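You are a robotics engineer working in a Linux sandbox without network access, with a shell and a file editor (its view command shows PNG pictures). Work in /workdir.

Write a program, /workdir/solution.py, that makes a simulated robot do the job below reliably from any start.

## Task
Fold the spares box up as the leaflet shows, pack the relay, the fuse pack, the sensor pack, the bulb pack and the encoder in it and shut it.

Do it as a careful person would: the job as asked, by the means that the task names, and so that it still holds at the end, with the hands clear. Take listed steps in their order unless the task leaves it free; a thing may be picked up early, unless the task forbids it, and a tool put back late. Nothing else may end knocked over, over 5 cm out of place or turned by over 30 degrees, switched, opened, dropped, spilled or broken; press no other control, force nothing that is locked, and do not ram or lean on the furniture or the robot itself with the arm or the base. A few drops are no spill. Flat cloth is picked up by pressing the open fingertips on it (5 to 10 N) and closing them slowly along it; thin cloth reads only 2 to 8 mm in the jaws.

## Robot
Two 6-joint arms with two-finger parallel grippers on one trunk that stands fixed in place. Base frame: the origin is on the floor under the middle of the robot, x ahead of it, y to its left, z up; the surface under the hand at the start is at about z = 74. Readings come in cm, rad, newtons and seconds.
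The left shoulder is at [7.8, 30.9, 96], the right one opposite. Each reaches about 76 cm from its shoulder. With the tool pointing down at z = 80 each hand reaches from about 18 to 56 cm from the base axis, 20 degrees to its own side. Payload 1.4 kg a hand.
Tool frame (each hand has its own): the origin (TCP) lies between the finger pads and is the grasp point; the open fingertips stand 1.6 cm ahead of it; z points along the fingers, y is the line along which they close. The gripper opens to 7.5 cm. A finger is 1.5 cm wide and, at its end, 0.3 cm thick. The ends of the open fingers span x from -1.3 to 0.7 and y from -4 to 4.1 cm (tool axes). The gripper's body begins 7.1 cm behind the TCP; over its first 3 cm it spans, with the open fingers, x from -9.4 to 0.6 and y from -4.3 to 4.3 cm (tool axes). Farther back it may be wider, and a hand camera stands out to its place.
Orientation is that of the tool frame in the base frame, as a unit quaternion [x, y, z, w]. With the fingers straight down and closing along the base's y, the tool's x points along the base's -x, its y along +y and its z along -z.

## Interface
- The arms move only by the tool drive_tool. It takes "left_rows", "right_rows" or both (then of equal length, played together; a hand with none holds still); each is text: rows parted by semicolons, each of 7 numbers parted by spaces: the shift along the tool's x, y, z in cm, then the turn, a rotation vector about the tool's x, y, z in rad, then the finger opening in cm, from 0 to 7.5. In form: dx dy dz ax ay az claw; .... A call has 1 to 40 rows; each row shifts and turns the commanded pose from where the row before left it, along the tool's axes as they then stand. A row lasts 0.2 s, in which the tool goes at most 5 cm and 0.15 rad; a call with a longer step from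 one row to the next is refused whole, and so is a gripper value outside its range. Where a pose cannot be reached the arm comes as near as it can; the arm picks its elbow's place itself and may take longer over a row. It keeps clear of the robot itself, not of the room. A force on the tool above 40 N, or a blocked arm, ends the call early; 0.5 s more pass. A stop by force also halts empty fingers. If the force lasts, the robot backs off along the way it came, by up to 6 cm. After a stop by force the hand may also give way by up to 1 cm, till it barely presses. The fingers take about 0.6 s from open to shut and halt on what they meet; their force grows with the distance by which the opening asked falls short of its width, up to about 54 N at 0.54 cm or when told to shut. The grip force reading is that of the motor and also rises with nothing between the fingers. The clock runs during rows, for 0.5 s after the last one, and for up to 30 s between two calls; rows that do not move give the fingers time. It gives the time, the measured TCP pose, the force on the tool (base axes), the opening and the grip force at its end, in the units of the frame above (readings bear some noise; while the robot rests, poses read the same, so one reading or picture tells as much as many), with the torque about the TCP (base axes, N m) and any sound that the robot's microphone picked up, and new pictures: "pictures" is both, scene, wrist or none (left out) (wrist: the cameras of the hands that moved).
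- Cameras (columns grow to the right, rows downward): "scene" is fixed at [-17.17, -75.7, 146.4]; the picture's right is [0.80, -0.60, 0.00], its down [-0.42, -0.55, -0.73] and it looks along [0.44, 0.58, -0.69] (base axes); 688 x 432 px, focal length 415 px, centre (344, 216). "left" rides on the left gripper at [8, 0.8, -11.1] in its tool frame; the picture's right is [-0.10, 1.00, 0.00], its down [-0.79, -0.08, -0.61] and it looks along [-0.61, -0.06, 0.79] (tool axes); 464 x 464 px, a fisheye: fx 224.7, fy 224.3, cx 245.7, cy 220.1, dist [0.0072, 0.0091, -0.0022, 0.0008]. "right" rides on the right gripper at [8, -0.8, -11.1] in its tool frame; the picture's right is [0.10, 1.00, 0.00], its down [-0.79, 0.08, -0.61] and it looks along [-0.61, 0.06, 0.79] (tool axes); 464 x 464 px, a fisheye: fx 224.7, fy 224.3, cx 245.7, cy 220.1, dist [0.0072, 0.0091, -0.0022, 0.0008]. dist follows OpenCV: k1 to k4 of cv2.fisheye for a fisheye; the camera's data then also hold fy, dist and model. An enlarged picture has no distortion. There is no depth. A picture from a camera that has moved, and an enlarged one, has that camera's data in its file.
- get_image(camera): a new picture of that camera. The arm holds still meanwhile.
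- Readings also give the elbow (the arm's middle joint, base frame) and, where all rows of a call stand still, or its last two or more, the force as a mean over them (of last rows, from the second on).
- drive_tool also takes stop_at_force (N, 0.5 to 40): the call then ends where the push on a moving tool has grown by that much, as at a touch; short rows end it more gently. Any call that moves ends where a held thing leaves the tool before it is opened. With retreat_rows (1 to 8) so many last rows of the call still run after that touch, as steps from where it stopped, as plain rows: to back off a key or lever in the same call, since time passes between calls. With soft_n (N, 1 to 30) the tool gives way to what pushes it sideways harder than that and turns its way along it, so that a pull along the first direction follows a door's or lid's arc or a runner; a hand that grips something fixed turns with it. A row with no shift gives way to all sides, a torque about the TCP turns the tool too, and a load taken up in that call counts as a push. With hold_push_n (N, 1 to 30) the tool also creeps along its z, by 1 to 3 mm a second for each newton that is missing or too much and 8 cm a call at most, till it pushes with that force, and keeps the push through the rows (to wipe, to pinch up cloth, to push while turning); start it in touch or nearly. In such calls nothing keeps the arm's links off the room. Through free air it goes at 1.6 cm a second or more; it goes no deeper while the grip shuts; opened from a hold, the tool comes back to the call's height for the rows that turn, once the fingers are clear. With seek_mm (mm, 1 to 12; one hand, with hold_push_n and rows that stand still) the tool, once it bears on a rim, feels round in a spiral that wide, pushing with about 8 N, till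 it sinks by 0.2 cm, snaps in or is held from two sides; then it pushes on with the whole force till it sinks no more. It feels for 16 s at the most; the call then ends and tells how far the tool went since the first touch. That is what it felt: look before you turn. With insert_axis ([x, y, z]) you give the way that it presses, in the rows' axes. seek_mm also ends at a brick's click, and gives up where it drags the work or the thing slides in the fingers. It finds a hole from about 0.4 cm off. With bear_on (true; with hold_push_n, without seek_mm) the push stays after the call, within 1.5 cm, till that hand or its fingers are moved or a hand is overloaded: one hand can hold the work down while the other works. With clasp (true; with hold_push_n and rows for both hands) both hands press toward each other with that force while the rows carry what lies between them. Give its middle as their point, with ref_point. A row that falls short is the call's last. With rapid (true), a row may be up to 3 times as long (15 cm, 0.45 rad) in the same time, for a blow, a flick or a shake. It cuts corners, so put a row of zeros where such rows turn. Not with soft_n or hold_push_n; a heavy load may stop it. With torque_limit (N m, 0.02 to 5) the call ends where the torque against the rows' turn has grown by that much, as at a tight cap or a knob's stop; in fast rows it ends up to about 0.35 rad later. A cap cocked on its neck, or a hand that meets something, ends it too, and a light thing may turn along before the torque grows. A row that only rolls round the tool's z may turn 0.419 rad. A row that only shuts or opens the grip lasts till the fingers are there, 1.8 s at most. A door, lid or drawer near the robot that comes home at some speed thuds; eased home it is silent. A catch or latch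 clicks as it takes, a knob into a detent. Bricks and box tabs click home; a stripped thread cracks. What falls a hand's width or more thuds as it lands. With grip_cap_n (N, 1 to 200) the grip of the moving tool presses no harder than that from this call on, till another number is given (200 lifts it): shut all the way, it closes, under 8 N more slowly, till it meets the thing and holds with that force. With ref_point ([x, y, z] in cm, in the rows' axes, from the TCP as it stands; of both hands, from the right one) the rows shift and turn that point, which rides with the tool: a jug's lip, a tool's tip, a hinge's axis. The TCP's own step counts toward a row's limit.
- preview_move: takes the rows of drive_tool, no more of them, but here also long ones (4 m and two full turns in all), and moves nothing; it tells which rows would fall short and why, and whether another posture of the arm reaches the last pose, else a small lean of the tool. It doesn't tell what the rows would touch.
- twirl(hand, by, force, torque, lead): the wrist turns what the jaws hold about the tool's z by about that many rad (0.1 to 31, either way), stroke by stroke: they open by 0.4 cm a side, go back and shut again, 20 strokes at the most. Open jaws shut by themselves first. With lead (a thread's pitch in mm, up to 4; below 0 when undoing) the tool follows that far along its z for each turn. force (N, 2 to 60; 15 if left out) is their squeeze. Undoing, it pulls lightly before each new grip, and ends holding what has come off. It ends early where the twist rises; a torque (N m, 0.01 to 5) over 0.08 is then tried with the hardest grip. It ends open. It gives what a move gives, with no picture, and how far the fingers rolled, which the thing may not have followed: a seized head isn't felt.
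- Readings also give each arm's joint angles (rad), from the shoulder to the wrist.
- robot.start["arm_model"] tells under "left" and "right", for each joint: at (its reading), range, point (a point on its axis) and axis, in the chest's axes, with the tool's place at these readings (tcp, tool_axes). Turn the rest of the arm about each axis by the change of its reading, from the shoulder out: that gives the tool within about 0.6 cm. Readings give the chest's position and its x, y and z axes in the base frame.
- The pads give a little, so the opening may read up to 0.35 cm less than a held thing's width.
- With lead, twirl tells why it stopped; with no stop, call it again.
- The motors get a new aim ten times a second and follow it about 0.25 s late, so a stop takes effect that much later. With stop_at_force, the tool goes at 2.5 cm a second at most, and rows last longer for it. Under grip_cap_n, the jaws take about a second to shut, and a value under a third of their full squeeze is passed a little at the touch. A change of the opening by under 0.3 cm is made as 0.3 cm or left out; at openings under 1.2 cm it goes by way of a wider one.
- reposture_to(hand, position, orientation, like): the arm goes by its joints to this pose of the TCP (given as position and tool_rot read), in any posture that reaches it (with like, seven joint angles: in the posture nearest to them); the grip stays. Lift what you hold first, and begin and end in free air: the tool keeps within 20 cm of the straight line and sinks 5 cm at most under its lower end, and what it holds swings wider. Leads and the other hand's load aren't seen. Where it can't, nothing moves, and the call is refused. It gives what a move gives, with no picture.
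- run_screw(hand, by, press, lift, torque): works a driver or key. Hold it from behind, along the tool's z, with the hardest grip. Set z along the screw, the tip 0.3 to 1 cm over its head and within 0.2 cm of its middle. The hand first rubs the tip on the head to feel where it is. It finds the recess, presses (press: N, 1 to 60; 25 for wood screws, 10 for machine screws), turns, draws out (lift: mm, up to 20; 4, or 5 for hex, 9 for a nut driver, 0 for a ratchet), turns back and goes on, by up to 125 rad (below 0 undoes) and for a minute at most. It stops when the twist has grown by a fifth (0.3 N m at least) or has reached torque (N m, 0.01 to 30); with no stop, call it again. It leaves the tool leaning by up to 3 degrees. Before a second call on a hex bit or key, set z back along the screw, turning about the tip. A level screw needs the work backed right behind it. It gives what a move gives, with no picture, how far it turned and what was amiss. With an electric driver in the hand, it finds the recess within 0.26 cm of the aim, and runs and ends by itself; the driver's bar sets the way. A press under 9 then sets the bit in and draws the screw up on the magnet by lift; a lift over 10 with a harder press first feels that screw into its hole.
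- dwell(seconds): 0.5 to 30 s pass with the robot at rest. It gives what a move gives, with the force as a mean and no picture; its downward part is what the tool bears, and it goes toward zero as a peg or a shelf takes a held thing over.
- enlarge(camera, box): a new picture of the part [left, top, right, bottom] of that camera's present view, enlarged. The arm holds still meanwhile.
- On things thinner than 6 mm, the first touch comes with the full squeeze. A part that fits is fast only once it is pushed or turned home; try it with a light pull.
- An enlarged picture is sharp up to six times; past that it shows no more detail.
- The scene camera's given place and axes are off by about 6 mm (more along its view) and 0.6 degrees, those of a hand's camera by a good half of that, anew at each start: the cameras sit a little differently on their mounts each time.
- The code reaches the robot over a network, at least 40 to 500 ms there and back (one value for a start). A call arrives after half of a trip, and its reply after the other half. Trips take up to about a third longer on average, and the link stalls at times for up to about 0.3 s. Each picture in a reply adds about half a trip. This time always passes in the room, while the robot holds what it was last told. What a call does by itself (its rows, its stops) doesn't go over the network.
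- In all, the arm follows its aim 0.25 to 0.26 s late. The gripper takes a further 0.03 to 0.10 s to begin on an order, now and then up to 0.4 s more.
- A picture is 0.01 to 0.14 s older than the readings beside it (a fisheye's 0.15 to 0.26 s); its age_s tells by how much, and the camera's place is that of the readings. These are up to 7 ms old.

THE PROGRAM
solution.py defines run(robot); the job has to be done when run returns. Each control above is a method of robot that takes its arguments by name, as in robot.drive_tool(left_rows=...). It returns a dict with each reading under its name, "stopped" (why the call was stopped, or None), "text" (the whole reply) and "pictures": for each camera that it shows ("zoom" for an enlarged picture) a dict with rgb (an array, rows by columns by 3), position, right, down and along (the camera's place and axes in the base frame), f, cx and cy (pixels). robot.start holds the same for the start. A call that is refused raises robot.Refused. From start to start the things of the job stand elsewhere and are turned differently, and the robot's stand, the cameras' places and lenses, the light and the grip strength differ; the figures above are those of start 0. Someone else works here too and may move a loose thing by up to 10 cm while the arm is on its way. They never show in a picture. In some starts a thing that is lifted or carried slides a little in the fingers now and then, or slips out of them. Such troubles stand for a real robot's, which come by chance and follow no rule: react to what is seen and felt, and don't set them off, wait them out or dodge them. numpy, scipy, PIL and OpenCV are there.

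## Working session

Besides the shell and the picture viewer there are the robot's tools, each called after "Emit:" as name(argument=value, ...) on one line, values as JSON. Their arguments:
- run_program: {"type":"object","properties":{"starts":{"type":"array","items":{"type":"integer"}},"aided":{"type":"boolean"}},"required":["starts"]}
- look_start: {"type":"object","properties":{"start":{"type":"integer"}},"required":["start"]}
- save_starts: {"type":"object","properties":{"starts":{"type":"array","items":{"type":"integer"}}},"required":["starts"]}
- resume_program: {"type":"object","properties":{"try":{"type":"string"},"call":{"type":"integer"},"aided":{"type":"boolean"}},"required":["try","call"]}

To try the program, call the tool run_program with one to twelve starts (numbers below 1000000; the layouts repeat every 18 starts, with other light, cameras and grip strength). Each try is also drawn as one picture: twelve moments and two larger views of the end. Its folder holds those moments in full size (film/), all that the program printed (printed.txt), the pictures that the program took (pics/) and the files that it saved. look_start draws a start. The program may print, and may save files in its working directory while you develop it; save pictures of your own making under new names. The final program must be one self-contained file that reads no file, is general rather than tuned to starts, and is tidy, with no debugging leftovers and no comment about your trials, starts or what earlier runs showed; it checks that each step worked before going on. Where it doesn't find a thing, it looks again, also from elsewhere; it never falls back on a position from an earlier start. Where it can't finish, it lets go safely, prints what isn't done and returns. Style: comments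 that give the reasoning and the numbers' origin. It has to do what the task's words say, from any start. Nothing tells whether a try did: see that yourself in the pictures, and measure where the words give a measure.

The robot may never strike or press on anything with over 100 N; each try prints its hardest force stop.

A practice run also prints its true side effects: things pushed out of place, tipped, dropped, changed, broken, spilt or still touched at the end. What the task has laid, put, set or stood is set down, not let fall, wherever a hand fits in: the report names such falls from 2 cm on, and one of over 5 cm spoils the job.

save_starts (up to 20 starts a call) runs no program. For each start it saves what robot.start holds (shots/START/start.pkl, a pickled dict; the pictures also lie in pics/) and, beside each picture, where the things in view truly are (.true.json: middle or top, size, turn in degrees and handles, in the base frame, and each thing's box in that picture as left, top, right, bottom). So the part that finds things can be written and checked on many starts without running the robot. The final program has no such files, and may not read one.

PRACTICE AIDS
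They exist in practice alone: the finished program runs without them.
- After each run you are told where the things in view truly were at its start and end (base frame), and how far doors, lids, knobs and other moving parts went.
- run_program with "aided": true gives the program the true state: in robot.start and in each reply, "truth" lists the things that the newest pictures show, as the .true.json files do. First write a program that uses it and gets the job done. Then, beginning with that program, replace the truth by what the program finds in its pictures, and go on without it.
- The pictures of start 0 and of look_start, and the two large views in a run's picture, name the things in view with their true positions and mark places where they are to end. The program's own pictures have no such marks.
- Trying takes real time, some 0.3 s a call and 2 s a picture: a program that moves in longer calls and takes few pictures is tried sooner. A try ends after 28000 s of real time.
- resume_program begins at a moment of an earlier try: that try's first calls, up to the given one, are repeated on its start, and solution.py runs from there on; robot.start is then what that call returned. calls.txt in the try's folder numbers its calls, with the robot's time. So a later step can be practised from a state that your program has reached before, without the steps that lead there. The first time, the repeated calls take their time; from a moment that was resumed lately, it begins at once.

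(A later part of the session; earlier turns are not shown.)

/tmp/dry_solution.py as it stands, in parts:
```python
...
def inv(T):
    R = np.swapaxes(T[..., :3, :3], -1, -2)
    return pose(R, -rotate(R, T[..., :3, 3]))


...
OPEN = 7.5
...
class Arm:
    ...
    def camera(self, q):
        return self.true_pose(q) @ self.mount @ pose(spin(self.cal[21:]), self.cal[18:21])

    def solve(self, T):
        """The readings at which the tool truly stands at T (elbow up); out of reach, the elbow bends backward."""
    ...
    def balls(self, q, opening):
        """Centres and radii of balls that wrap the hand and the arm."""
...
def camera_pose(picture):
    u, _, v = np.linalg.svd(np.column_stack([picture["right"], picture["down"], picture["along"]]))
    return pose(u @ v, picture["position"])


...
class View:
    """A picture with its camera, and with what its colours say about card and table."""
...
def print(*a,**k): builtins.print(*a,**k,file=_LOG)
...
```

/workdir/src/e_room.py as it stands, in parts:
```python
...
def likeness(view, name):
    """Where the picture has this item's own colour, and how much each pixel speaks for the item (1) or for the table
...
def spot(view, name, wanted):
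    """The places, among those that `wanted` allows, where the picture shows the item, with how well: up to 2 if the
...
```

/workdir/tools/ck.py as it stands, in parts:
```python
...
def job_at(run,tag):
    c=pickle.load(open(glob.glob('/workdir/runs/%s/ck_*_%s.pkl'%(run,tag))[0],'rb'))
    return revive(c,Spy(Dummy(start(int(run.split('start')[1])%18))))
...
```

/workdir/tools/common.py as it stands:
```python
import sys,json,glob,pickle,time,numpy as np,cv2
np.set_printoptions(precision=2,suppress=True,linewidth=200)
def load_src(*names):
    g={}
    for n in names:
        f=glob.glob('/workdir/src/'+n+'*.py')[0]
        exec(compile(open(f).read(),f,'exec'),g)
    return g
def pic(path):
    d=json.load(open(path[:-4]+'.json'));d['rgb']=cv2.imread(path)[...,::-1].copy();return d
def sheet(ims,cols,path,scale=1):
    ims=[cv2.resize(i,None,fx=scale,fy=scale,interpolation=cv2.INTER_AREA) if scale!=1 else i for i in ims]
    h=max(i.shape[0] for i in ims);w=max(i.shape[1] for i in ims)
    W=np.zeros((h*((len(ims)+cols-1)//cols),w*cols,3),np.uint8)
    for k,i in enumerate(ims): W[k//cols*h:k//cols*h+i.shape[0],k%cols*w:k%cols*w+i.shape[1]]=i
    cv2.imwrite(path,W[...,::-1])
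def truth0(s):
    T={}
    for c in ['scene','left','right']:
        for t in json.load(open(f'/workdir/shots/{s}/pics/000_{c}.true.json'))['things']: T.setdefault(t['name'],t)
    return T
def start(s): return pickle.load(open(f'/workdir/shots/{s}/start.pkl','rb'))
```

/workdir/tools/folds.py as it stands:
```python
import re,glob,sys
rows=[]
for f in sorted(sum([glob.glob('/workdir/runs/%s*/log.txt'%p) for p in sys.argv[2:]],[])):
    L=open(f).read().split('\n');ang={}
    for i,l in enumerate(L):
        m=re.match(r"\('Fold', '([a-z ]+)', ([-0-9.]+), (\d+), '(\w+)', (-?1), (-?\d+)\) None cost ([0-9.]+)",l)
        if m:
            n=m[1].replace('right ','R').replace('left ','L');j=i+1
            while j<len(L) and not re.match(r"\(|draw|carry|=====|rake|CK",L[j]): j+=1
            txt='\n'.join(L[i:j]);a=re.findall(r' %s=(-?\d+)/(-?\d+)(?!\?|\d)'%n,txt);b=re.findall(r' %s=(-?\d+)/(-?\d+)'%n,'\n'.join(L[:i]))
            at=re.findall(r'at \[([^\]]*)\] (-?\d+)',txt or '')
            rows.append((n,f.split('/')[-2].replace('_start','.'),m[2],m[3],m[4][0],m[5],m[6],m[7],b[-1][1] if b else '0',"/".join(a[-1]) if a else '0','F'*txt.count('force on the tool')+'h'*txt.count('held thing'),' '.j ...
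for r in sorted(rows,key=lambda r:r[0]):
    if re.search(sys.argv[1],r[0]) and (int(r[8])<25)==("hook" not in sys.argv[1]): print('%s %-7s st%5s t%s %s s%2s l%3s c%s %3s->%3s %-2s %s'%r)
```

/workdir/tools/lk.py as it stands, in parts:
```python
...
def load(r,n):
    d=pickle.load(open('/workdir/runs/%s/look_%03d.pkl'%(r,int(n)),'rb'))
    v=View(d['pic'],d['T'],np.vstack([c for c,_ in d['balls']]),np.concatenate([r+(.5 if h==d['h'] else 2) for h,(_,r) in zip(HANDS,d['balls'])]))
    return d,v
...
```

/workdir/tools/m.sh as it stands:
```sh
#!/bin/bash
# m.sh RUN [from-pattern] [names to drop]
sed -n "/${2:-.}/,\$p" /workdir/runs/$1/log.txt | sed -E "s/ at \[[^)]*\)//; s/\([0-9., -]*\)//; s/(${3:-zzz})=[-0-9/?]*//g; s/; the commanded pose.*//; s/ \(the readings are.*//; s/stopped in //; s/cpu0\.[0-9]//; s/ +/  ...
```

```bash
cd /workdir/tools; export OMP_NUM_THREADS=1 OPENBLAS_NUM_THREADS=1; python3 folds.py 'wing|flap|hook' 047 048 | cut -c1-170; ./m.sh 048_start3 'shutting the lid' 'front|top|inner|Rfe|Lfe' | cut -c1-200 | head -120
```

```text
Lwing 047.7   st -3.0 t42 r s-1 l-15 c2.8  30->80/80    31.1 -13.3 177
Lwing 047.7   st -3.0 t35 r s-1 l-15 c2.9  80->91/91    31. -13.3 177
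Lwing 048.3   st  0.0 t35 r s-1 l-15 c2.1  29->78/78    34.7 -7.7 158
Lwing 048.3   st -1.5 t28 r s-1 l-15 c2.4  78->90/89    34.5 -7.8 158
Lwing 048.4   st -3.0 t42 r s-1 l-15 c2.6  37->84/84    35.4 -16.8 165
Lwing 048.6   st -1.5 t28 r s-1 l-15 c3.0  34->84/84    32.5 -15. 164
Rwing 047.7   st -1.5 t28 r s 1 l  0 c2.1  28->30/29 F  36.7 -12.5 -172
Rwing 047.7   st -3.0 t28 r s 1 l  0 c2.3  29->77/76    36.7 -12.7 -172
Rwing 047.7   st  0.0 t28 r s 1 l  0 c2.3  76->86/85    36.8 -12.6 -172
Rwing 048.3   st -3.0 t28 r s 1 l  0 c2.4  25->44/43    41.9 -7.3 160
Rwing 048.3   st -3.0 t28 r s 1 l  0 c1.9  43->84/84    41.8 -7.4 160
Rwing 048.4   st -3.0 t28 r s-1 l  0 c2.7  25->43/42    36.5 -17.6 -167
Rwing 048.4   st -3.0 t28 r s-1 l  0 c2.2  42->85/85    36.2 -17.5 -166
flap 047.7   st    5 t42 r s-1 l  0 c0.9  38->92/91    35.9 -13.6 178
flap 048.1   st    0 t42 r s-1 l  0 c1.0  33->89/88    39.5 -21.1 161
flap 048.3   st   -5 t42 r s-1 l  0 c1.2  36->90/88    34.1 -6.9 160
flap 048.4   st -2.5 t42 r s-1 l  0 c1.0  39->90/89    34.7 -16.8 164
flap 048.6   st   -5 t42 r s-1 l  0 c0.9  36->87/86    32.2 -14.6 166
===== shutting the lid
('Shut', -2.5, -42, 'right', -1, 30) ('Press', , 'left', 30, -32, -45) cost 5.1
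 look[558 1212s] l ok d [-0.13 -0.06 0.02] 0.2 back=20/20? flap=94/88 Rside=90/90 Rbe=87/86? Rwing=84/84 Lside=90/89? Lbe=79/80? Lwing=91/89? 
 holder at [ 2.69 -8.03 4.78]
 look[563 1218s] r ok d [-0.14 -0.27 -0.02] 0.1 back=19/20? flap=92/88 Rside=90/90 Rbe=87/86? Rwing=83/84 Lside=90/89? Lbe=79/80? Lwing=91/89? 
 up: in [-6.18 0.07 20.37] out [-0.72 0.12 15.23] tilt -43.4 op 7.50 g0 F [6 0 0]
 goal 20 at 20 lag -0.3 off [-0.03 -0.16 -0.48] fw -0.4 op 7.5 g0
 goal 38 at 38 lag -0.1 off [ 0.13 -0.02 -0.2 ] fw -0.5 op 7.5 g0
 goal 51 at 51 lag -0.2 off [ 0.12 -0.05 -0.18] fw -0.8 op 7.5 g0
 look[576 1239s] r ok d [-0.04 -0.16 0.11] 0.4 back=90/20? lid=49/50 flap=91/88 Rside=90/90? Rbe=90/86? Rwing=83/87 Lside=90/89 Lbe=90/80? Lwing=90/89 
 goal 60 at 60 lag -0.3 off [ 0.23 -0.16 -0.3 ] fw -0.4 op 7.5 g0
 goal 69 at 69 lag -0.2 off [ 0.27 -0.13 -0.17] fw -0.7 op 7.5 g0
 look[579 1243s] r ok d [-0.2 -0.3 -0. ] 0.2 back=91/20? lid=67/67 flap=91/88 Rside=90/90? Rbe=90/86? Rwing=83/88 Lside=90/89? Lbe=90/80? Lwing=90/89 
 look[583 1247s] r ok d [-0.17 -0.04 -0.01] -0.0 back=91/20? lid=67/67 flap=90/88 Rside=90/90? Rbe=90/86? Rwing=83/88? Lside=90/89 Lbe=90/80? Lwing=90/89 
 tilted: in [-17.1 -0.01 7.78] out [-9.71 0. 9.01] tilt 9.4 op 7.50 g0 F [-4 -6 -1]
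 tuck 5.9: in [-16.34 0.11 6.31] out [-10.49 0.16 7.74] tilt 13.5 op 6.02 g0 F [-1 -1 2]
 tuck 5.5: in [-15.94 0.09 6.29] out [-10.64 0.13 7.63] tilt 13.9 op 5.47 g0 F [0 0 6]
 tuck 5.2: in [-15.77 0.18 6.38] out [-10.68 0.21 7.65] tilt 13.8 op 5.25 g5 F [1 3 8]
 tuck 4.8: in [-15.54 0.12 6.43] out [-10.73 0.17 7.64] tilt 13.8 op 4.96 g8 F [0 2 8]
 tuck 4.5: in [-15.56 0.09 6.42] out [-10.75 0.14 7.62] tilt 13.7 op 4.96 g8 F [0 3 9]
 tuck 4.2: in [-15.5 0.17 6.46] out [-10.68 0.21 7.65] tilt 13.6 op 4.96 g8 F [0 5 8]
 tuck 3.8: in [-15.47 0.16 6.46] out [-10.66 0.21 7.63] tilt 13.3 op 4.95 g8 F [0 6 8]
 FAILED the lid's flap does not go in
 look[597 1266s] r ok d [ 0.05 -0.19 -0.1 ] 0.9 back=49/20? lid=39/41 flap=89/89 Rside=89/90 Rbe=90/86? Rwing=82/84 Lside=91/89? Lbe=90/80? Lwing=90/89 cpu2.8
('Shut', 2.5, -42, 'right', -1, 15) ('Press', , 'left', 15, -32, -45) cost 4.6
 look[600 1277s] l ok d [ 0.45 0.39 -0.01] 0.2 back=48/20? lid=41/41 flap=94/89 Rside=90/90 Rbe=90/86? Rwing=84/84 Lside=91/89? Lbe=90/80? Lwing=92/89? 
 holder at [ 0.31 -7.86 4.64]
 look[605 1283s] r ok d [-0.47 0.07 0.11] 0.1 back=48/20? lid=41/41 flap=92/89 Rside=89/90 Rbe=90/86? Rwing=84/84? Lside=91/89 Lbe=90/80? Lwing=92/89? 
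 up: in [-13.07 -0.87 16.28] out [-6.65 -0.99 12.4 ] tilt -30.9 op 7.50 g0 F [ 0 -1 -1]
 goal 51 at 51 lag -0.6 off [ 0.94 -0.45 -0.35] fw -0.7 op 7.5 g0
 look[616 1300s] r ok d [-0.02 -0.07 0.02] 0.1 back=86/20? lid=57/61 flap=92/89 Rside=89/90 Rbe=90/86? Rwing=84/87 Lside=91/89? Lbe=90/80? Lwing=92/89 
 goal 60 at 60 lag -0.5 off [ 1.01 -0.4 -0.36] fw -0.6 op 7.5 g0
 goal 69 at 69 lag -0.4 off [ 0.56 -0.22 -0.39] fw -1.2 op 7.5 g0
 look[619 1303s] r ok d [ 0.01 -0.13 -0.09] -0.1 back=89/20? lid=70/72 flap=89/89 Rside=90/90 Rbe=90/86? Rwing=84/88 Lside=91/89? Lbe=90/80? Lwing=92/89? 
 look[623 1308s] r ok d [-0. -0.05 -0.09] 0.0 back=88/20? lid=70/70 flap=90/89 Rside=90/90 Rbe=90/86? Rwing=84/88 Lside=91/89? Lbe=90/80? Lwing=92/89? 
 tilted: in [-17.23 -0.04 7.71] out [-9.83 -0.05 8.9 ] tilt 9.2 op 7.50 g0 F [0 0 1]
 tuck 5.9: in [-16.22 0.43 6.37] out [-10.35 0.44 7.71] tilt 12.9 op 6.02 g0 F [-2 -4 3]
 tuck 5.5: in [-15.99 0.41 6.36] out [-10.43 0.4 7.65] tilt 13.1 op 5.71 g1 F [0 0 6]
 tuck 5.2: in [-15.65 0.45 6.41] out [-10.44 0.44 7.65] tilt 13.4 op 5.36 g2 F [-1 -2 6]
 tuck 4.8: in [-15.4 0.46 6.09] out [-10.57 0.44 7.23] tilt 13.3 op 4.96 g1 F [0 1 3]
 tuck 4.5: in [-15.11 0.49 5.99] out [-10.82 0.48 6.98] tilt 13.1 op 4.40 g2 F [-1 0 3]
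 tuck 4.2: in [-14.85 0.41 5.93] out [-10.86 0.4 6.86] tilt 13.2 op 4.10 g6 F [0 2 3]
 pressed 2: in [-17.44 0.26 6.41] out [-10.06 0.19 5.3 ] tilt -8.4 op 7.46 g0 F [4 4 0]
 pressed 2: in [-17.54 0.18 6.12] out [-10.15 0.13 4.98] tilt -8.6 op 7.48 g0 F [0 0 2]
 pressed 6: in [-17.57 0.16 5.82] out [-10.2 0.11 4.66] tilt -8.9 op 7.46 g0 F [ 0 -1 4]
 look[640 1333s] r ok d [ 0.29 -0.36 0.06] -0.1 back=80/20? lid=67/64 flap=90/89 Rside=90/90 Rbe=90/86? Rwing=84/87 Lside=91/89? Lbe=90/80? Lwing=92/89 cpu1.5
 FAILED the lid does not stay shut
 look[645 1342s] r ok d [-0.29 0.03 0.04] -0.5 back=79/20? lid=67/64 flap=90/89 Rside=90/90 Rbe=90/86? Rwing=84/87 Lside=91/89? Lbe=90/80? Lwing=92/89 cpu1.6
('Shut', 0, -42, 'right', -1, 15) ('Press', , 'left', 15, -32, -45) cost 4.3
 look[648 1350s] l ok d [ 0.46 0.43 -0.1 ] 0.1 back=80/20? lid=67/64 flap=90/89 Rside=90/90? Rbe=90/86? Rwing=85/87? Lside=91/89 Lbe=90/80? Lwing=92/89 
 holder at [-2.24 -7.96 4.65]
 look[653 1356s] r ok d [-0.5 0.01 0.1 ] 0.3 back=80/20? lid=66/63 flap=90/89 Rside=91/90? Rbe=90/86? Rwing=85/87? Lside=91/89 Lbe=90/80? Lwing=92/89 
 up: in [-12.64 -0.23 15.76] out [-5.45 -0.45 13.63] tilt -16.0 op 7.50 g2 F [-2 -7 10]
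 goal 51 at 50 lag 2.9 off [0.43 2.29 1.93] fw 3.0 op 7.5 g1
 goal 51 at 50 lag 2.6 off [0.43 1.95 1.8 ] fw 3.0 op 7.5 g1
 goal 51 at 50 lag 2.4 off [0.49 1.72 1.63] fw 3.0 op 7.5 g2
 goal 51 at 50 lag 2.2 off [0.4 1.47 1.59] fw 3.0 op 7.5 g2
 look[666 1373s] r ok d [-1.23 -2.05 -0.1 ] 0.1 back=89/20? lid=46/57 flap=92/89 Rside=90/89 Rbe=90/86? Rwing=85/86 Lside=91/89? Lbe=90/80? Lwing=92/85 
 goal 60 at 51 lag 2.2 off [0.3 0.72 2.14] fw 2.7 op 7.5 g0
 goal 60 at 51 lag 1.7 off [0.28 0.34 1.77] fw 3.0 op 7.5 g0
 goal 60 at 54 lag 1.3 off [ 0.27 -0.01 1.47] fw 3.0 op 7.5 g0
 goal 63 at 63 lag -0.8 off [ 0.58 -0.05 -0.88] fw 2.0 op 7.5 g0
 goal 69 at 69 lag -1.1 off [ 0.47 0.39 -1.28] fw 0.8 op 7.5 g0
 look[672 1379s] r ok d [-0.12 -0.72 0.11] -0.2 back=87/20? lid=76/77 flap=92/89 Rside=91/89? Rbe=90/86? Rwing=85/90 Lside=91/89? Lbe=90/80? Lwing=92/90 
 look[675 1383s] r ok d [ 0.02 -0.22 -0.04] 0.1 back=86/20? lid=77/77 flap=92/89 Rside=91/89? Rbe=90/86? Rwing=85/90 Lside=91/89? Lbe=90/80? Lwing=92/90 
 tilted: in [-17.11 0.04 7.58] out [-9.75 0.01 8.8 ] tilt 9.4 op 7.46 g0 F [-1 -3 0]
 tuck 5.9: in [-15.84 0.06 6.05] out [-10.14 0.05 7.51] tilt 14.4 op 5.88 g1 F [-4 -6 2]
 tuck 5.5: in [-15.68 0.04 6.1 ] out [-10.27 0.04 7.51] tilt 14.6 op 5.59 g0 F [ 0 -1 5]
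 tuck 5.2: in [-15.25 0.07 6.15] out [-10.22 0.06 7.48] tilt 14.9 op 5.20 g1 F [4 5 7]
 tuck 4.8: in [-15.1 0.09 6.16] out [-10.27 0.07 7.45] tilt 15.0 op 5.00 g5 F [4 5 8]
 tuck 4.5: in [-14.97 0.07 6.17] out [-10.14 0.04 7.45] tilt 15.0 op 5.00 g5 F [3 5 8]
 tuck 4.2: in [-14.89 0.11 6.17] out [-10.06 0.09 7.46] tilt 15.0 op 5.00 g5 F [4 7 7]
 tuck 3.8: in [-14.9 0.14 6.16] out [-10.07 0.11 7.44] tilt 14.9 op 5.00 g6 F [0 2 7]
 FAILED the lid's flap does not go in
 look[689 1401s] r ok d [-0.04 0.11 0.02] -0.6 back=83/20? lid=83/80 flap=93/91 Rside=92/92 Rbe=90/86? Rwing=85/90 Lside=91/89? Lbe=90/80? Lwing=91/90 cpu1.5
('Shut', 2.5, -42, 'left', -1, 0) None cost 1.1
 look[692 1410s] l ok d [ 0.36 0.07 -0.02] 0.4 back=83/20? lid=84/80 flap=93/91 Rside=92/92 Rbe=90/86? Rwing=84/90 Lside=91/89? Lbe=90/80? Lwing=91/90 
 look[693 1411s] l ok d [ 0.03 -0.06 -0.03] -0.1 back=83/20? lid=84/80 flap=93/91 Rside=92/92 Rbe=90/86? Rwing=84/90 Lside=92/89? Lbe=90/80? Lwing=91/90 
 look[695 1414s] l ok d [ 0.12 -0.03 -0.01] 0.1 back=83/20? lid=83/80 flap=93/91 Rside=92/92 Rbe=90/86? Rwing=83/90 Lside=92/89? Lbe=90/80? Lwing=91/90 
 tilted: in [-17.18 0.03 7.41] out [-9.77 0.03 8.56] tilt 8.8 op 7.50 g0 F [ 6 -5 0]
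 tuck 5.9: in [-16.4 -0.13 5.13] out [-10.56 -0.07 6.42] tilt 12.5 op 5.98 g0 F [ 5 -4 0]
 pressed 2: in [-18.52 -0.35 7.04] out [-11.15 -0.35 5.65] tilt -10.7 op 7.50 g0 F [-6 6 -1]
 pressed 2: in [-18.41 -0.29 6.71] out [-11.06 -0.28 5.33] tilt -10.6 op 7.48 g0 F [1 0 2]
 pressed 6: in [-18.7 -0.36 6.06] out [-11.35 -0.36 4.57] tilt -11.4 op 7.50 g0 F [-4 4 5]
 look[708 1435s] l ok d [-0.09 0.15 0.13] 0.0 back=84/20? lid=94/91 flap=93/89 Rside=92/91 Rbe=90/90 Rwing=81/88 Lside=91/89? Lbe=90/80? Lwing=91/89? cpu1.5
CK 708 s8 1435s
 cpu 19
ALL DONE
END 1440s
```

```bash
cd /workdir; ls runs/048_start3 | grep -v -E "look_|ck_"; ls runs/046_start17 | head -30; tail -40 runs/046_start17/printed.txt | cut -c1-260; python3 - <<'E'
import pickle,glob
c=pickle.load(open(glob.glob('runs/048_start3/ck_*_s8.pkl')[0],'rb'))
for k,v in c[5].items():
    if 'box' in k: print(k,v)
E
```

```text
calls.txt
film
film.png
log.txt
pics
printed.txt
room.png
solution.py
calls.txt
film
film.png
log.txt
look_456.pkl
look_461.pkl
look_471.pkl
look_474.pkl
look_478.pkl
look_497.pkl
look_507.pkl
pics
printed.txt
solution.py
spares box {'name': 'spares box', 'centre': [40.1, -3.8, 74.1], 'size': [19.3, 16.3, 0.3], 'yaw': -166.0, 'tilt': 0, 'foot_top_z': [74.0, 74.3]}
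spares box inside {'name': 'spares box inside', 'top': [40.1, -4.0, 74.3], 'size': [16.6, 12.6], 'yaw': -166.0}
spares box right side {'name': 'spares box right side', 'centre': [30.8, -6.1, 76.6], 'moves': 'turns', 'axis': [-0.24, 0.97, 0.0], 'pivot': [30.7, -6.1, 74.1], 'now': 91.4, 'shut_open': [90.0, 0.0]}
spares box right back ear {'name': 'spares box right back ear', 'centre': [35.2, -13.1, 76.5], 'handles': [[37.2, -12.6, 76.0]], 'moves': 'turns', 'axis': [0.02, 0.01, 1.0], 'pivot': [32.6, -13.7, 76.6], 'now': 89.5, 'shut_open': [90.0, 0.0]}
spares box back wall {'name': 'spares box back wall', 'centre': [41.5, -17.5, 75.0], 'moves': 'turns', 'axis': [-0.98, -0.21, 0.0], 'pivot': [41.1, -15.3, 74.1], 'now': 19.7, 'shut_open': [90.0, 0.0]}
spares box right front ear {'name': 'spares box right front ear', 'centre': [31.7, 2.2, 76.5], 'handles': [[33.9, 2.8, 76.0]], 'moves': 'turns', 'axis': [-0.02, -0.01, -1.0], 'pivot': [28.9, 1.5, 76.6], 'now': 89.6, 'shut_open': [90.0, 0.0]}
spares box right lid wing {'name': 'spares box right lid wing', 'centre': [31.2, -6.4, 77.4], 'handles': [[30.9, -5.3, 76.1]], 'moves': 'turns', 'axis': [0.24, -0.97, -0.04], 'pivot': [31.3, -6.7, 79.2], 'now': 88.3, 'shut_open': [90.0, 0.0]}
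spares box front wall {'name': 'spares box front wall', 'centre': [38.1, 4.1, 76.6], 'moves': 'turns', 'axis': [0.97, 0.24, 0.0], 'pivot': [38.1, 4.1, 74.1], 'now': 89.4, 'shut_open': [90.0, 0.0]}
spares box lid {'name': 'spares box lid', 'centre': [40.3, -4.5, 79.2], 'moves': 'turns', 'axis': [-0.97, -0.24, 0.0], 'pivot': [42.1, -12.0, 78.9], 'now': 90.7, 'shut_open': [90.0, 0.0]}
spares box wall top {'name': 'spares box wall top', 'centre': [38.2, 3.8, 79.0], 'moves': 'turns', 'axis': [0.97, 0.24, 0.0], 'pivot': [38.1, 4.1, 78.9], 'now': 85.5, 'shut_open': [90.0, 0.0]}
spares box left side {'name': 'spares box left side', 'centre': [48.8, -4.3, 76.6], 'moves': 'turns', 'axis': [0.24, -0.97, 0.0], 'pivot': [48.7, -4.3, 74.1], 'now': 89.2, 'shut_open': [90.0, 0.0]}
spares box left back ear {'name': 'spares box left back ear', 'centre': [48.0, -14.0, 76.6], 'handles': [[46.0, -14.7, 75.7]], 'moves': 'turns', 'axis': [-0.02, 0.0, -1.0], 'pivot': [50.5, -13.0, 76.6], 'now': 80.4, 'shut_open': [90.0, 0.0]}
spares box left front ear {'name': 'spares box left front ear', 'centre': [44.7, 5.4, 76.5], 'handles': [[42.5, 4.8, 75.4]], 'moves': 'turns', 'axis': [-0.03, -0.01, 1.0], 'pivot': [47.5, 6.0, 76.6], 'now': 89.6, 'shut_open': [90.0, 0.0]}
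spares box inner wall {'name': 'spares box inner wall', 'centre': [38.3, 3.4, 76.6], 'handles': [[38.3, 3.4, 75.1]], 'moves': 'turns', 'axis': [0.97, 0.24, 0.0], 'pivot': [38.3, 3.5, 79.0], 'now': 93.7, 'shut_open': [90.0, 0.0]}
spares box lid flap {'name': 'spares box lid flap', 'centre': [38.4, 3.0, 77.5], 'handles': [[38.4, 3.1, 76.3]], 'moves': 'turns', 'axis': [-0.97, -0.24, 0.0], 'pivot': [38.4, 2.9, 79.5], 'now': 88.6, 'shut_open': [90.0, 0.0]}
spares box left lid wing {'name': 'spares box left lid wing', 'centre': [49.1, -2.0, 77.4], 'handles': [[48.9, -0.9, 76.1]], 'moves': 'turns', 'axis': [-0.24, 0.97, 0.04], 'pivot': [49.2, -2.4, 79.2], 'now': 89.4, 'shut_open': [90.0, 0.0]}
```

```bash
cd /workdir; grep -n -A70 "shutting the lid" runs/046_start17/log.txt | cut -c1-330 | sed -E 's/(front|top|inner|Rfe|Lfe)=[-0-9/?]*//g; s/ +/ /g' | tail -60; tail -32 runs/046_start17/log.txt | cut -c1-330| sed -E 's/(front|top|inner|Rfe|Lfe)=[-0-9/?]*//g; s/ +/ /g'
```

```text
 goal 51 at 51 lag -0.2 off [ 0.38 0.17 -0.43] fw -1.0 op 7.5 g0 T[467 1056s] (39.4, -5.7, 74.1, -168.0, 0) flap=85 lid=52 Rwing=88 Rside=90 Lwing=88 Lside=90
 look[471 1063s] r ok d [-0.07 -0.11 0.08] 0.1 at [38.3 -5.5] -168 true (39.5, -5.6, 74.1, -168.0, 0) back=91/17? lid=51/51 flap=88/85 Rside=91/90 Rbe=100/100 Rwing=88/88 Lside=90/90? Lbe=86/88? Lwing=85/88 cpu0.4
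 goal 60 at 60 lag -0.7 off [ 0.47 -0.41 -0.58] fw -0.9 op 7.5 g0 T[472 1064s] (39.3, -5.0, 74.1, -169.0, 0) flap=85 lid=61 Rwing=88 Rside=90 Lwing=88 Rbe=100
 goal 69 at 69 lag -0.5 off [ 0.38 -0.29 -0.45] fw -1.5 op 7.5 g0 T[473 1066s] (39.4, -5.0, 74.1, -169.0, 0) flap=85 lid=70 Rwing=88 Rside=90 Lwing=88 Rbe=100
 look[474 1067s] r ok d [-0.11 -0.53 -0.08] -1.2 at [38.3 -5. ] -169 true (39.4, -5.0, 74.1, -169.0, 0) back=91/17? lid=70/70 flap=88/85 Rside=90/90 Rbe=99/100 Rwing=88/88 Lside=90/90? Lbe=86/88? Lwing=85/88 cpu0.3
 tilted: in [-16.97 -0.24 7.65] out [-9.56 -0.25 8.87] tilt 9.4 op 7.51 g0 F [-2 -2 0]
 look[478 1071s] r ok d [-0.26 -0.22 0.1 ] -0.4 at [38.5 -4.7] -170 true (39.4, -4.7, 74.1, -169.0, 0) back=91/17? lid=68/68 flap=88/85 Rside=91/90 Rbe=99/100 Rwing=88/88 Lside=90/90? Lbe=86/88? Lwing=85/88 cpu0.3
 touch: in [-15.96 -0.05 7.58] out [-10. -0.05 8.69] tilt 10.6 op 6.07 g0 F [-6 -8 1] T[479 1073s] (39.7, -4.2, 74.1, -171.0, 0) flap=92 lid=68 Rwing=88 Rside=90 Lwing=88 Rbe=100
 tuck 5.9: in [-16.22 -0.03 6.35] out [-10.31 -0.04 7.72] tilt 13.1 op 6.07 g1 F [-3 -4 3] T[480 1074s] (39.7, -4.2, 74.1, -171.0, 0) flap=88 lid=74 Rwing=88 Rside=90 Lwing=88 Rbe=100
 tuck 5.5: in [-15.88 0.04 6.05] out [-10.55 0.04 7.33] tilt 13.5 op 5.48 g1 F [ 1 -1 5] T[481 1076s] (39.8, -4.2, 74.1, -171.0, 0) flap=97 lid=77 Rwing=88 Rside=90 Lwing=88 Rbe=100
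 tuck 5.2: in [-15.65 0.1 5.86] out [-10.68 0.08 7.04] tilt 13.4 op 5.11 g1 F [1 2 4] T[482 1077s] (39.7, -4.1, 74.1, -171.0, 0) flap=104 lid=78 Rwing=88 Rside=90 Rbe=100 Lwing=88
 tuck 4.8: in [-15.44 0.06 5.64] out [-10.72 0.05 6.76] tilt 13.4 op 4.85 g2 F [0 1 3] T[483 1078s] (39.7, -4.1, 74.1, -171.0, 0) flap=111 lid=80 Rwing=88 Rside=90 Rbe=100 Lwing=88
 eased: in [-16.28 -0.11 5.11] out [-10.42 -0.12 6.54] tilt 13.8 op 6.03 g0 F [-4 -8 4] T[484 1079s] (39.7, -4.2, 74.1, -171.0, 0) flap=95 lid=82 Rwing=88 Rside=90 Rbe=100 Lwing=88
 opened: in [-17.55 -0.18 6.28] out [-10.38 -0.25 5.23] tilt -8.2 op 7.25 g0 F [ 4 4 -1] T[485 1081s] (39.4, -3.9, 74.1, -172.0, 0) flap=91 lid=89 Rwing=88 Rside=90 Rbe=98 back=90
 pressed 2: in [-17.52 -0.22 5.8 ] out [-10.36 -0.28 4.72] tilt -8.5 op 7.25 g0 F [2 2 1] T[486 1083s] (39.4, -3.9, 74.1, -172.0, 0) flap=89 lid=92 Rwing=88 Rside=90 Rbe=98 back=90
 pressed 5: in [-17.72 -0.32 5.76] out [-10.34 -0.35 4.59] tilt -8.9 op 7.47 g0 F [1 1 5] T[487 1085s] (39.4, -3.9, 74.1, -172.0, 0) flap=88 lid=93 Rwing=88 Rside=90 Rbe=98 back=90
 pressed 9: in [-17.71 -0.37 5.74] out [-10.33 -0.41 4.55] tilt -9.1 op 7.47 g0 F [3 3 9] T[488 1086s] (39.4, -3.9, 74.1, -172.0, 0) flap=88 lid=93 Rwing=88 Rside=90 Rbe=98 back=90
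 pressed 14: in [-17.7 -0.45 5.64] out [-10.33 -0.49 4.45] tilt -9.1 op 7.47 g0 F [ 0 1 12] T[489 1088s] (39.4, -3.9, 74.1, -172.0, 0) flap=88 lid=93 Rwing=88 Rside=90 Rbe=98 back=90
 free 0: in [-17.82 -0.28 5.94] out [-10.41 -0.29 4.75] tilt -9.1 op 7.51 g0 F [-3 -2 0] T[491 1091s] (39.4, -3.9, 74.1, -172.0, 0) flap=87 lid=93 Rwing=88 Rside=90 Rbe=98 back=90
 free 1: in [-17.76 -0.21 6.24] out [-10.35 -0.24 5.07] tilt -8.9 op 7.51 g0 F [ 2 1 -3] T[492 1092s] (39.4, -3.9, 74.1, -172.0, 0) flap=87 lid=93 Rwing=88 Rside=90 Rbe=98 back=90
 free 3: in [-17.84 -0.17 8.21] out [-10.43 -0.2 7.02] tilt -9.1 op 7.51 g0 F [ 0 0 -4] T[493 1094s] (39.4, -3.9, 74.1, -172.0, 0) lid=93 flap=87 Rwing=88 Rside=90 Rbe=98 back=90
 free 8: in [-17.87 -0.16 13.22] out [-10.45 -0.18 12.04] tilt -9.0 op 7.51 g0 F [ 0 0 -2] T[494 1096s] (39.4, -3.9, 74.1, -172.0, 0) lid=93 flap=87 Rwing=88 Rside=90 Rbe=98 Lwing=88
 later: in [-17.86 0.04 19.42] out [-10.45 0. 18.22] tilt -9.1 op 7.51 g0 F [-2 -1 -3] T[496 1113s] (39.4, -3.9, 74.1, -172.0, 0) lid=93 flap=87 Rwing=88 Rside=90 Rbe=98 Lwing=88
 look[497 1114s] r ok d [-0.06 -0.98 0.01] -2.7 at [38.4 -3.8] -172 true (39.4, -3.9, 74.1, -172.0, 0) back=86/90? lid=93/93 flap=88/87 Rside=90/90 Rbe=99/98 Rwing=88/88 Lside=93/90? Lbe=86/88? Lwing=85/88 cpu1.0
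 free 0: in [-17.43 -0.97 5.74] out [-10. -1.03 4.64] tilt -8.3 op 7.51 g0 F [-3 -3 2] T[501 1150s] (39.4, -3.9, 74.1, -172.0, 0) flap=87 lid=93 Rwing=88 Rside=90 Rbe=98 back=90
 free 1: in [-17.57 -0.78 6. ] out [-10.15 -0.83 4.87] tilt -8.6 op 7.51 g0 F [ 1 0 -2] T[502 1152s] (39.4, -3.8, 74.1, -172.0, 0) flap=87 lid=93 Rwing=88 Rside=90 Rbe=98 Lwing=88
 free 3: in [-17.91 -0.17 8.07] out [-10.51 -0.21 6.85] tilt -9.3 op 7.51 g0 F [ 0 0 -3] T[503 1153s] (39.4, -3.8, 74.1, -172.0, 0) flap=87 lid=93 Rwing=88 Rside=90 Lwing=88 Rbe=98
 free 8: in [-17.98 -0.12 13.31] out [-10.57 -0.15 12.07] tilt -9.4 op 7.51 g0 F [-2 -4 -4] T[504 1155s] (39.4, -3.8, 74.1, -172.0, 0) lid=93 flap=87 Rwing=88 Rside=90 Lwing=88 Rbe=98
 later: in [-18.04 0.01 19.08] out [-10.64 -0.01 17.86] tilt -9.3 op 7.51 g0 F [ 0 -1 -3] T[506 1172s] (39.4, -3.8, 74.1, -172.0, 0) lid=93 flap=87 Rwing=88 Rside=90 Lwing=88 Lside=90
 look[507 1173s] r ok d [-0.04 -0.08 0.03] 0.1 at [38.5 -3.7] -172 true (39.4, -3.8, 74.1, -172.0, 0) back=85/90? lid=94/93 flap=88/87 Rside=91/90 Rbe=99/98? Rwing=88/88 Lside=94/90 Lbe=86/88? Lwing=85/88 cpu1.0
 [510] taken
 T[510 1179s] end (39.4, -3.8, 74.1, -172.0, 0) 
```

```bash
cd /workdir/tools; ls ../runs/048_start3/pics | awk -F_ '$1>=640 && $1<=690' | grep png | tr '\n' ' '; python3 - <<'E'
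from common import *
import glob
fs=[f for f in sorted(glob.glob('/workdir/runs/048_start3/pics/*.png')) if 640<=int(f.split('/')[-1][:3])<=690]
sheet([pic(f)['rgb'] for f in fs],4,'/workdir/pics/a.png',.8)
E
grep -n -B2 -A3 "wing" ../runs/045_start17/log.txt 2>/dev/null | tail -5 | cut -c1-300; head -12 ../runs/046_start17/log.txt | cut -c1-330
```

```text
654_right.png 657_left.png 662_right.png 673_right.png 676_right.png 680_right.png restored /workdir/runs/044_start17/ck_453_raised.pkl 0.000
Shut back right cost 0.9 holder [ 0.   -7.82  4.85] 0.9
  look[456 1037s] l ok d [0.75 0.31 0.01] 2.4 at [38.2 -5.8] -167 true (39.4, -5.6, 74.1, -167.0, 0) front=89/89 top=89/88 inner=90/91 back=17/17? lid=-1/-1 flap=87/85 Rside=93/91 Rfe=90/90? Rbe=100/100 Rwing=88/87 Lside=90/90 Lfe=90/90 Lbe=87/88? Lwing=85/85 cpu0.1
     holder at [ 0.19 -8.05  4.39]
  look[461 1044s] r ok d [-0.09 -0.1  -0.12] -0.7 at [38.3 -5.7] -168 true (39.4, -5.7, 74.1, -168.0, 0) front=89/90 top=89/88 inner=90/91 back=16/17? lid=0/-1 flap=86/85 Rside=92/91 Rfe=90/90? Rbe=100/100 Rwing=88/87 Lside=90/90 Lfe=90/90? Lbe=86/88? Lwing=85/85? cpu0.1
     up: in [-4.6  -0.07 20.34] out [ 0.82 -0.16 15.15] tilt -43.6 op 7.51 g0 F [ 5 -2  1]  T[464 1051s]  (39.4, -5.7, 74.1, -168.0, 0) top=88 flap=85 front=90 inner=91 lid=10 Rwing=87 Rside=90 Lside=90 Lwing=85
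    goal 20 at 20 lag -0.6 off [ 0.44 -0.37 -0.63] fw -0.7 op 7.5 g0  T[465 1053s]  (39.4, -5.7, 74.1, -168.0, 0) top=88 front=90 flap=85 inner=91 lid=22 Rwing=87 Rside=90 Lside=90 Lwing=85
    goal 38 at 38 lag -0.1 off [ 0.41  0.13 -0.31] fw -0.8 op 7.5 g0  T[466 1054s]  (39.4, -5.7, 74.2, -168.0, 0) top=88 front=90 inner=91 flap=85 lid=37 Rwing=87 Rside=90 Lside=90 Lwing=85
    goal 51 at 51 lag -0.2 off [ 0.38  0.17 -0.43] fw -1.0 op 7.5 g0  T[467 1056s]  (39.4, -5.7, 74.1, -168.0, 0) top=88 front=90 inner=91 flap=85 lid=52 Rwing=88 Rside=90 Lwing=88 Lside=90
  look[471 1063s] r ok d [-0.07 -0.11  0.08] 0.1 at [38.3 -5.5] -168 true (39.5, -5.6, 74.1, -168.0, 0) front=90/89 top=89/88 inner=90/91 back=91/17? lid=51/51 flap=88/85 Rside=91/90 Rfe=90/90? Rbe=100/100 Rwing=88/88 Lside=90/90? Lfe=90/90? Lbe=86/88? Lwing=85/88 cpu0.4
    goal 60 at 60 lag -0.7 off [ 0.47 -0.41 -0.58] fw -0.9 op 7.5 g0  T[472 1064s]  (39.3, -5.0, 74.1, -169.0, 0) flap=85 lid=61 Rwing=88 top=88 inner=91 front=89 Rside=90 Lwing=88 Rbe=100
    goal 69 at 69 lag -0.5 off [ 0.38 -0.29 -0.45] fw -1.5 op 7.5 g0  T[473 1066s]  (39.4, -5.0, 74.1, -169.0, 0) flap=85 lid=70 top=88 Rwing=88 inner=91 front=89 Rside=90 Lwing=88 Rbe=100
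```

View /workdir/pics/a.png

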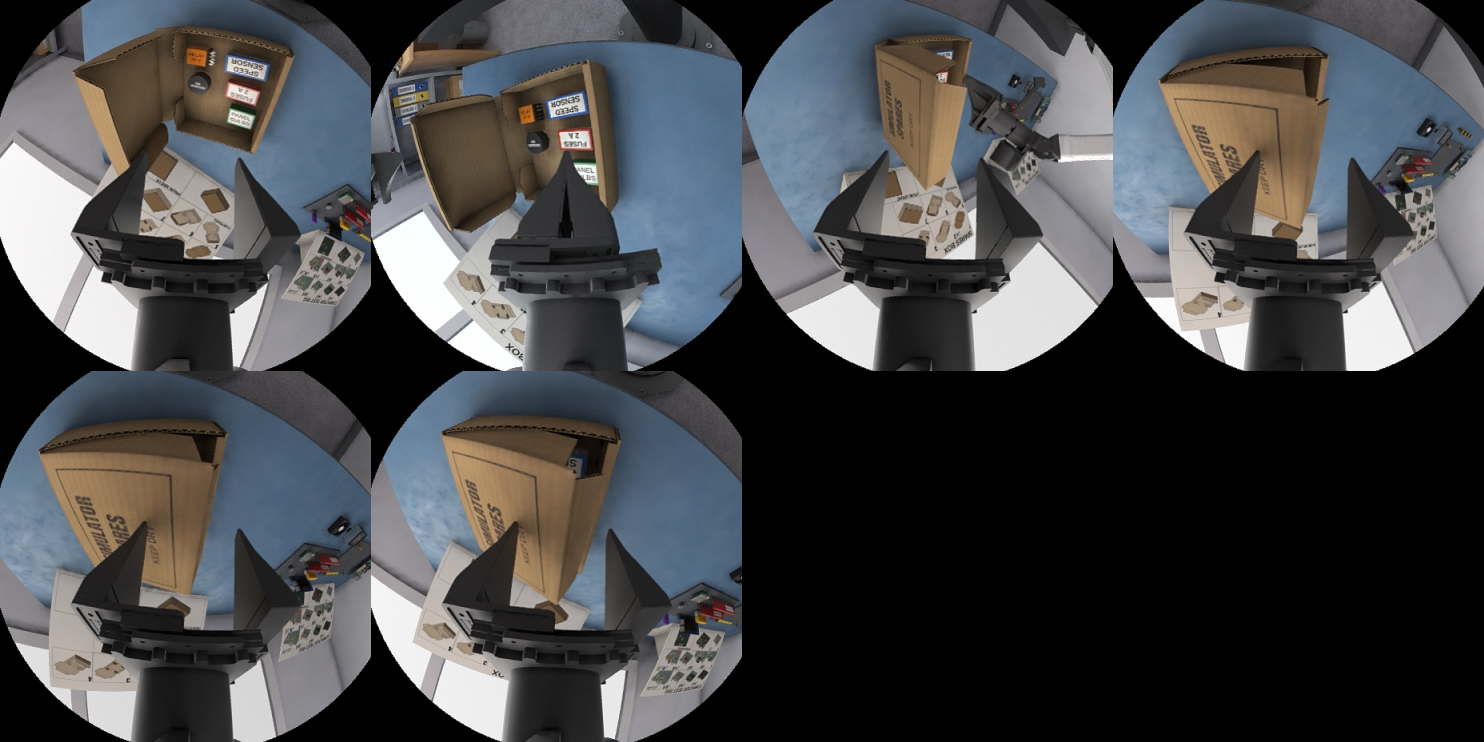

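```bash
cd /workdir/tools; python3 - <<'E'
from common import *
import glob,pickle
fs=['/workdir/runs/048_start3/look_%d.pkl'%n for n in (640,645,648,653,666,672,675,689)]
sheet([np.array(pickle.load(open(f,'rb'))['pic']['rgb']) for f in fs],4,'/workdir/pics/a.png',.8)
E
```

```text
(no output)
```

View /workdir/pics/a.png

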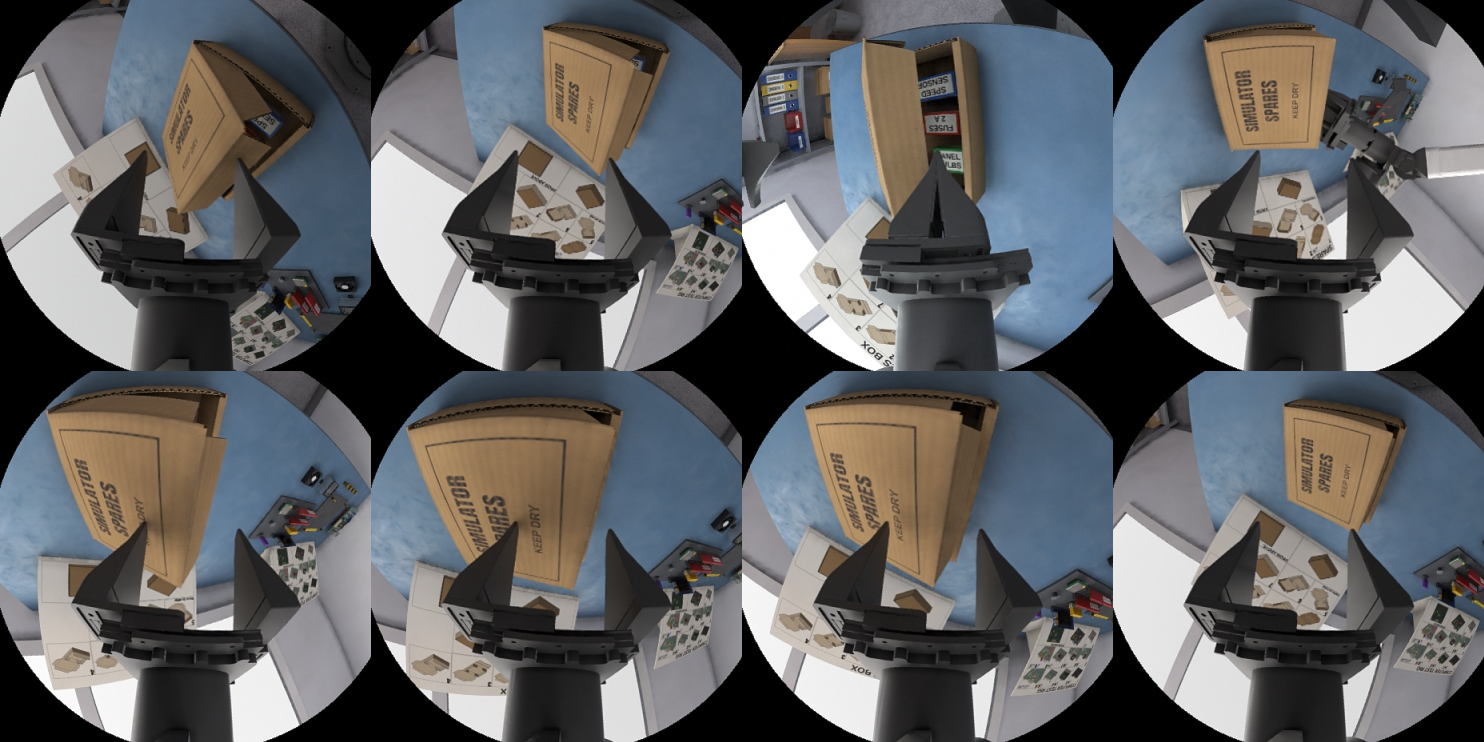

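```bash
cd /workdir/tools; export OMP_NUM_THREADS=1 OPENBLAS_NUM_THREADS=1; cat > t9.py <<'E'
from ck import *
job=job_at('048_start6','s6');arms=job.hands.arm
ims=[]
for f in ['617_left','620_right','622_right']:
    p=pic('/workdir/runs/048_start6/pics/%s.png'%f);cam=f.split('_')[1]
    a=arms[cam];cal=a.cal;a.cal=0*cal;q=a.solve(camera_pose(p)@inv(a.mount));a.cal=cal
    c,r=a.balls(q,OPEN);v=View(p,a.camera(q),c,r+.5)
    own,fits=likeness(v,'sensor pack')
    print(f,own.sum(),[(round(x[0],2),x[2][:2,3]) for x in spot(v,'sensor pack',lambda p:True)],np.percentile(v.warm,[.01,.1,.5]))
    ims+=[np.clip(v.rgb,0,255).astype(np.uint8),np.stack([own*255,(fits>0)*255,(fits<0)*120],-1).astype(np.uint8)]
sheet(ims,4,'/workdir/pics/a.png',.9)
E
python3 t9.py; ./m.sh 048_start6 'packing the' 'front|top|inner|Rfe|Lfe' | head -30 | cut -c1-200
```

```text
617_left 6 [] [-0.25 -0.19 -0.16]
620_right 50 [] [-0.27 -0.21 -0.16]
622_right 83 [] [-0.3  -0.22 -0.16]
===== packing the items
('Shut', 0, -42, 'right', -1, 15) ('Press', , 'left', 30, -16, -45) cost 4.8
carry sensor pack ('Carry', 'left', 0, 15, 3) [41.49 17.36] -> [ 29.49 -11.82]
 seen off by [0.09 0. ] -2
 width 2.97 tip [ 0.15 -0.33 0.16]
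 look[553 1214s] l ok d [ 0.11 0.22 -0.09] -0.4 back=19/19 flap=89/86? Rside=91/92 Rbe=95/89 Rwing=95/0? Lside=94/89 Lbe=83/85? Lwing=87/84? 
 FAILED the sensor pack is not in sight
 look[603 1298s] r ok d [ 0.04 -0.13 0.06] 0.3 back=19/19 flap=89/86? Rside=91/92 Rbe=95/89 Rwing=95/0? Lside=92/89 Lbe=83/85 Lwing=87/84 
y(item, *found, boxed=True)
 self.seek(item)
 raise Failed("the %s is not in sight" % item.name)
<run_path>.Failed: the sensor pack is not in sight

During handling of the above exception, another exception occurred:

 proceed(job,k);print('ALL DONE');builtins.print('ALL DONE',job.hands.clicks)
 step
 ("packing the items", lambda: (self.plan(*self.shutting), self.pack())),
 self.until(lambda: not hands.loose, once, lambda: (self.inspect, self.seek(moving[-1])), 10)
 review
 self.until(lambda: not hands.loose, once, lambda: (self.inspect, self.seek(moving[-1])), 10)
 raise Failed("the %s is not in sight" % item.name)
<run_path>.Failed: the sensor pack is not in sight

END 1368s
```

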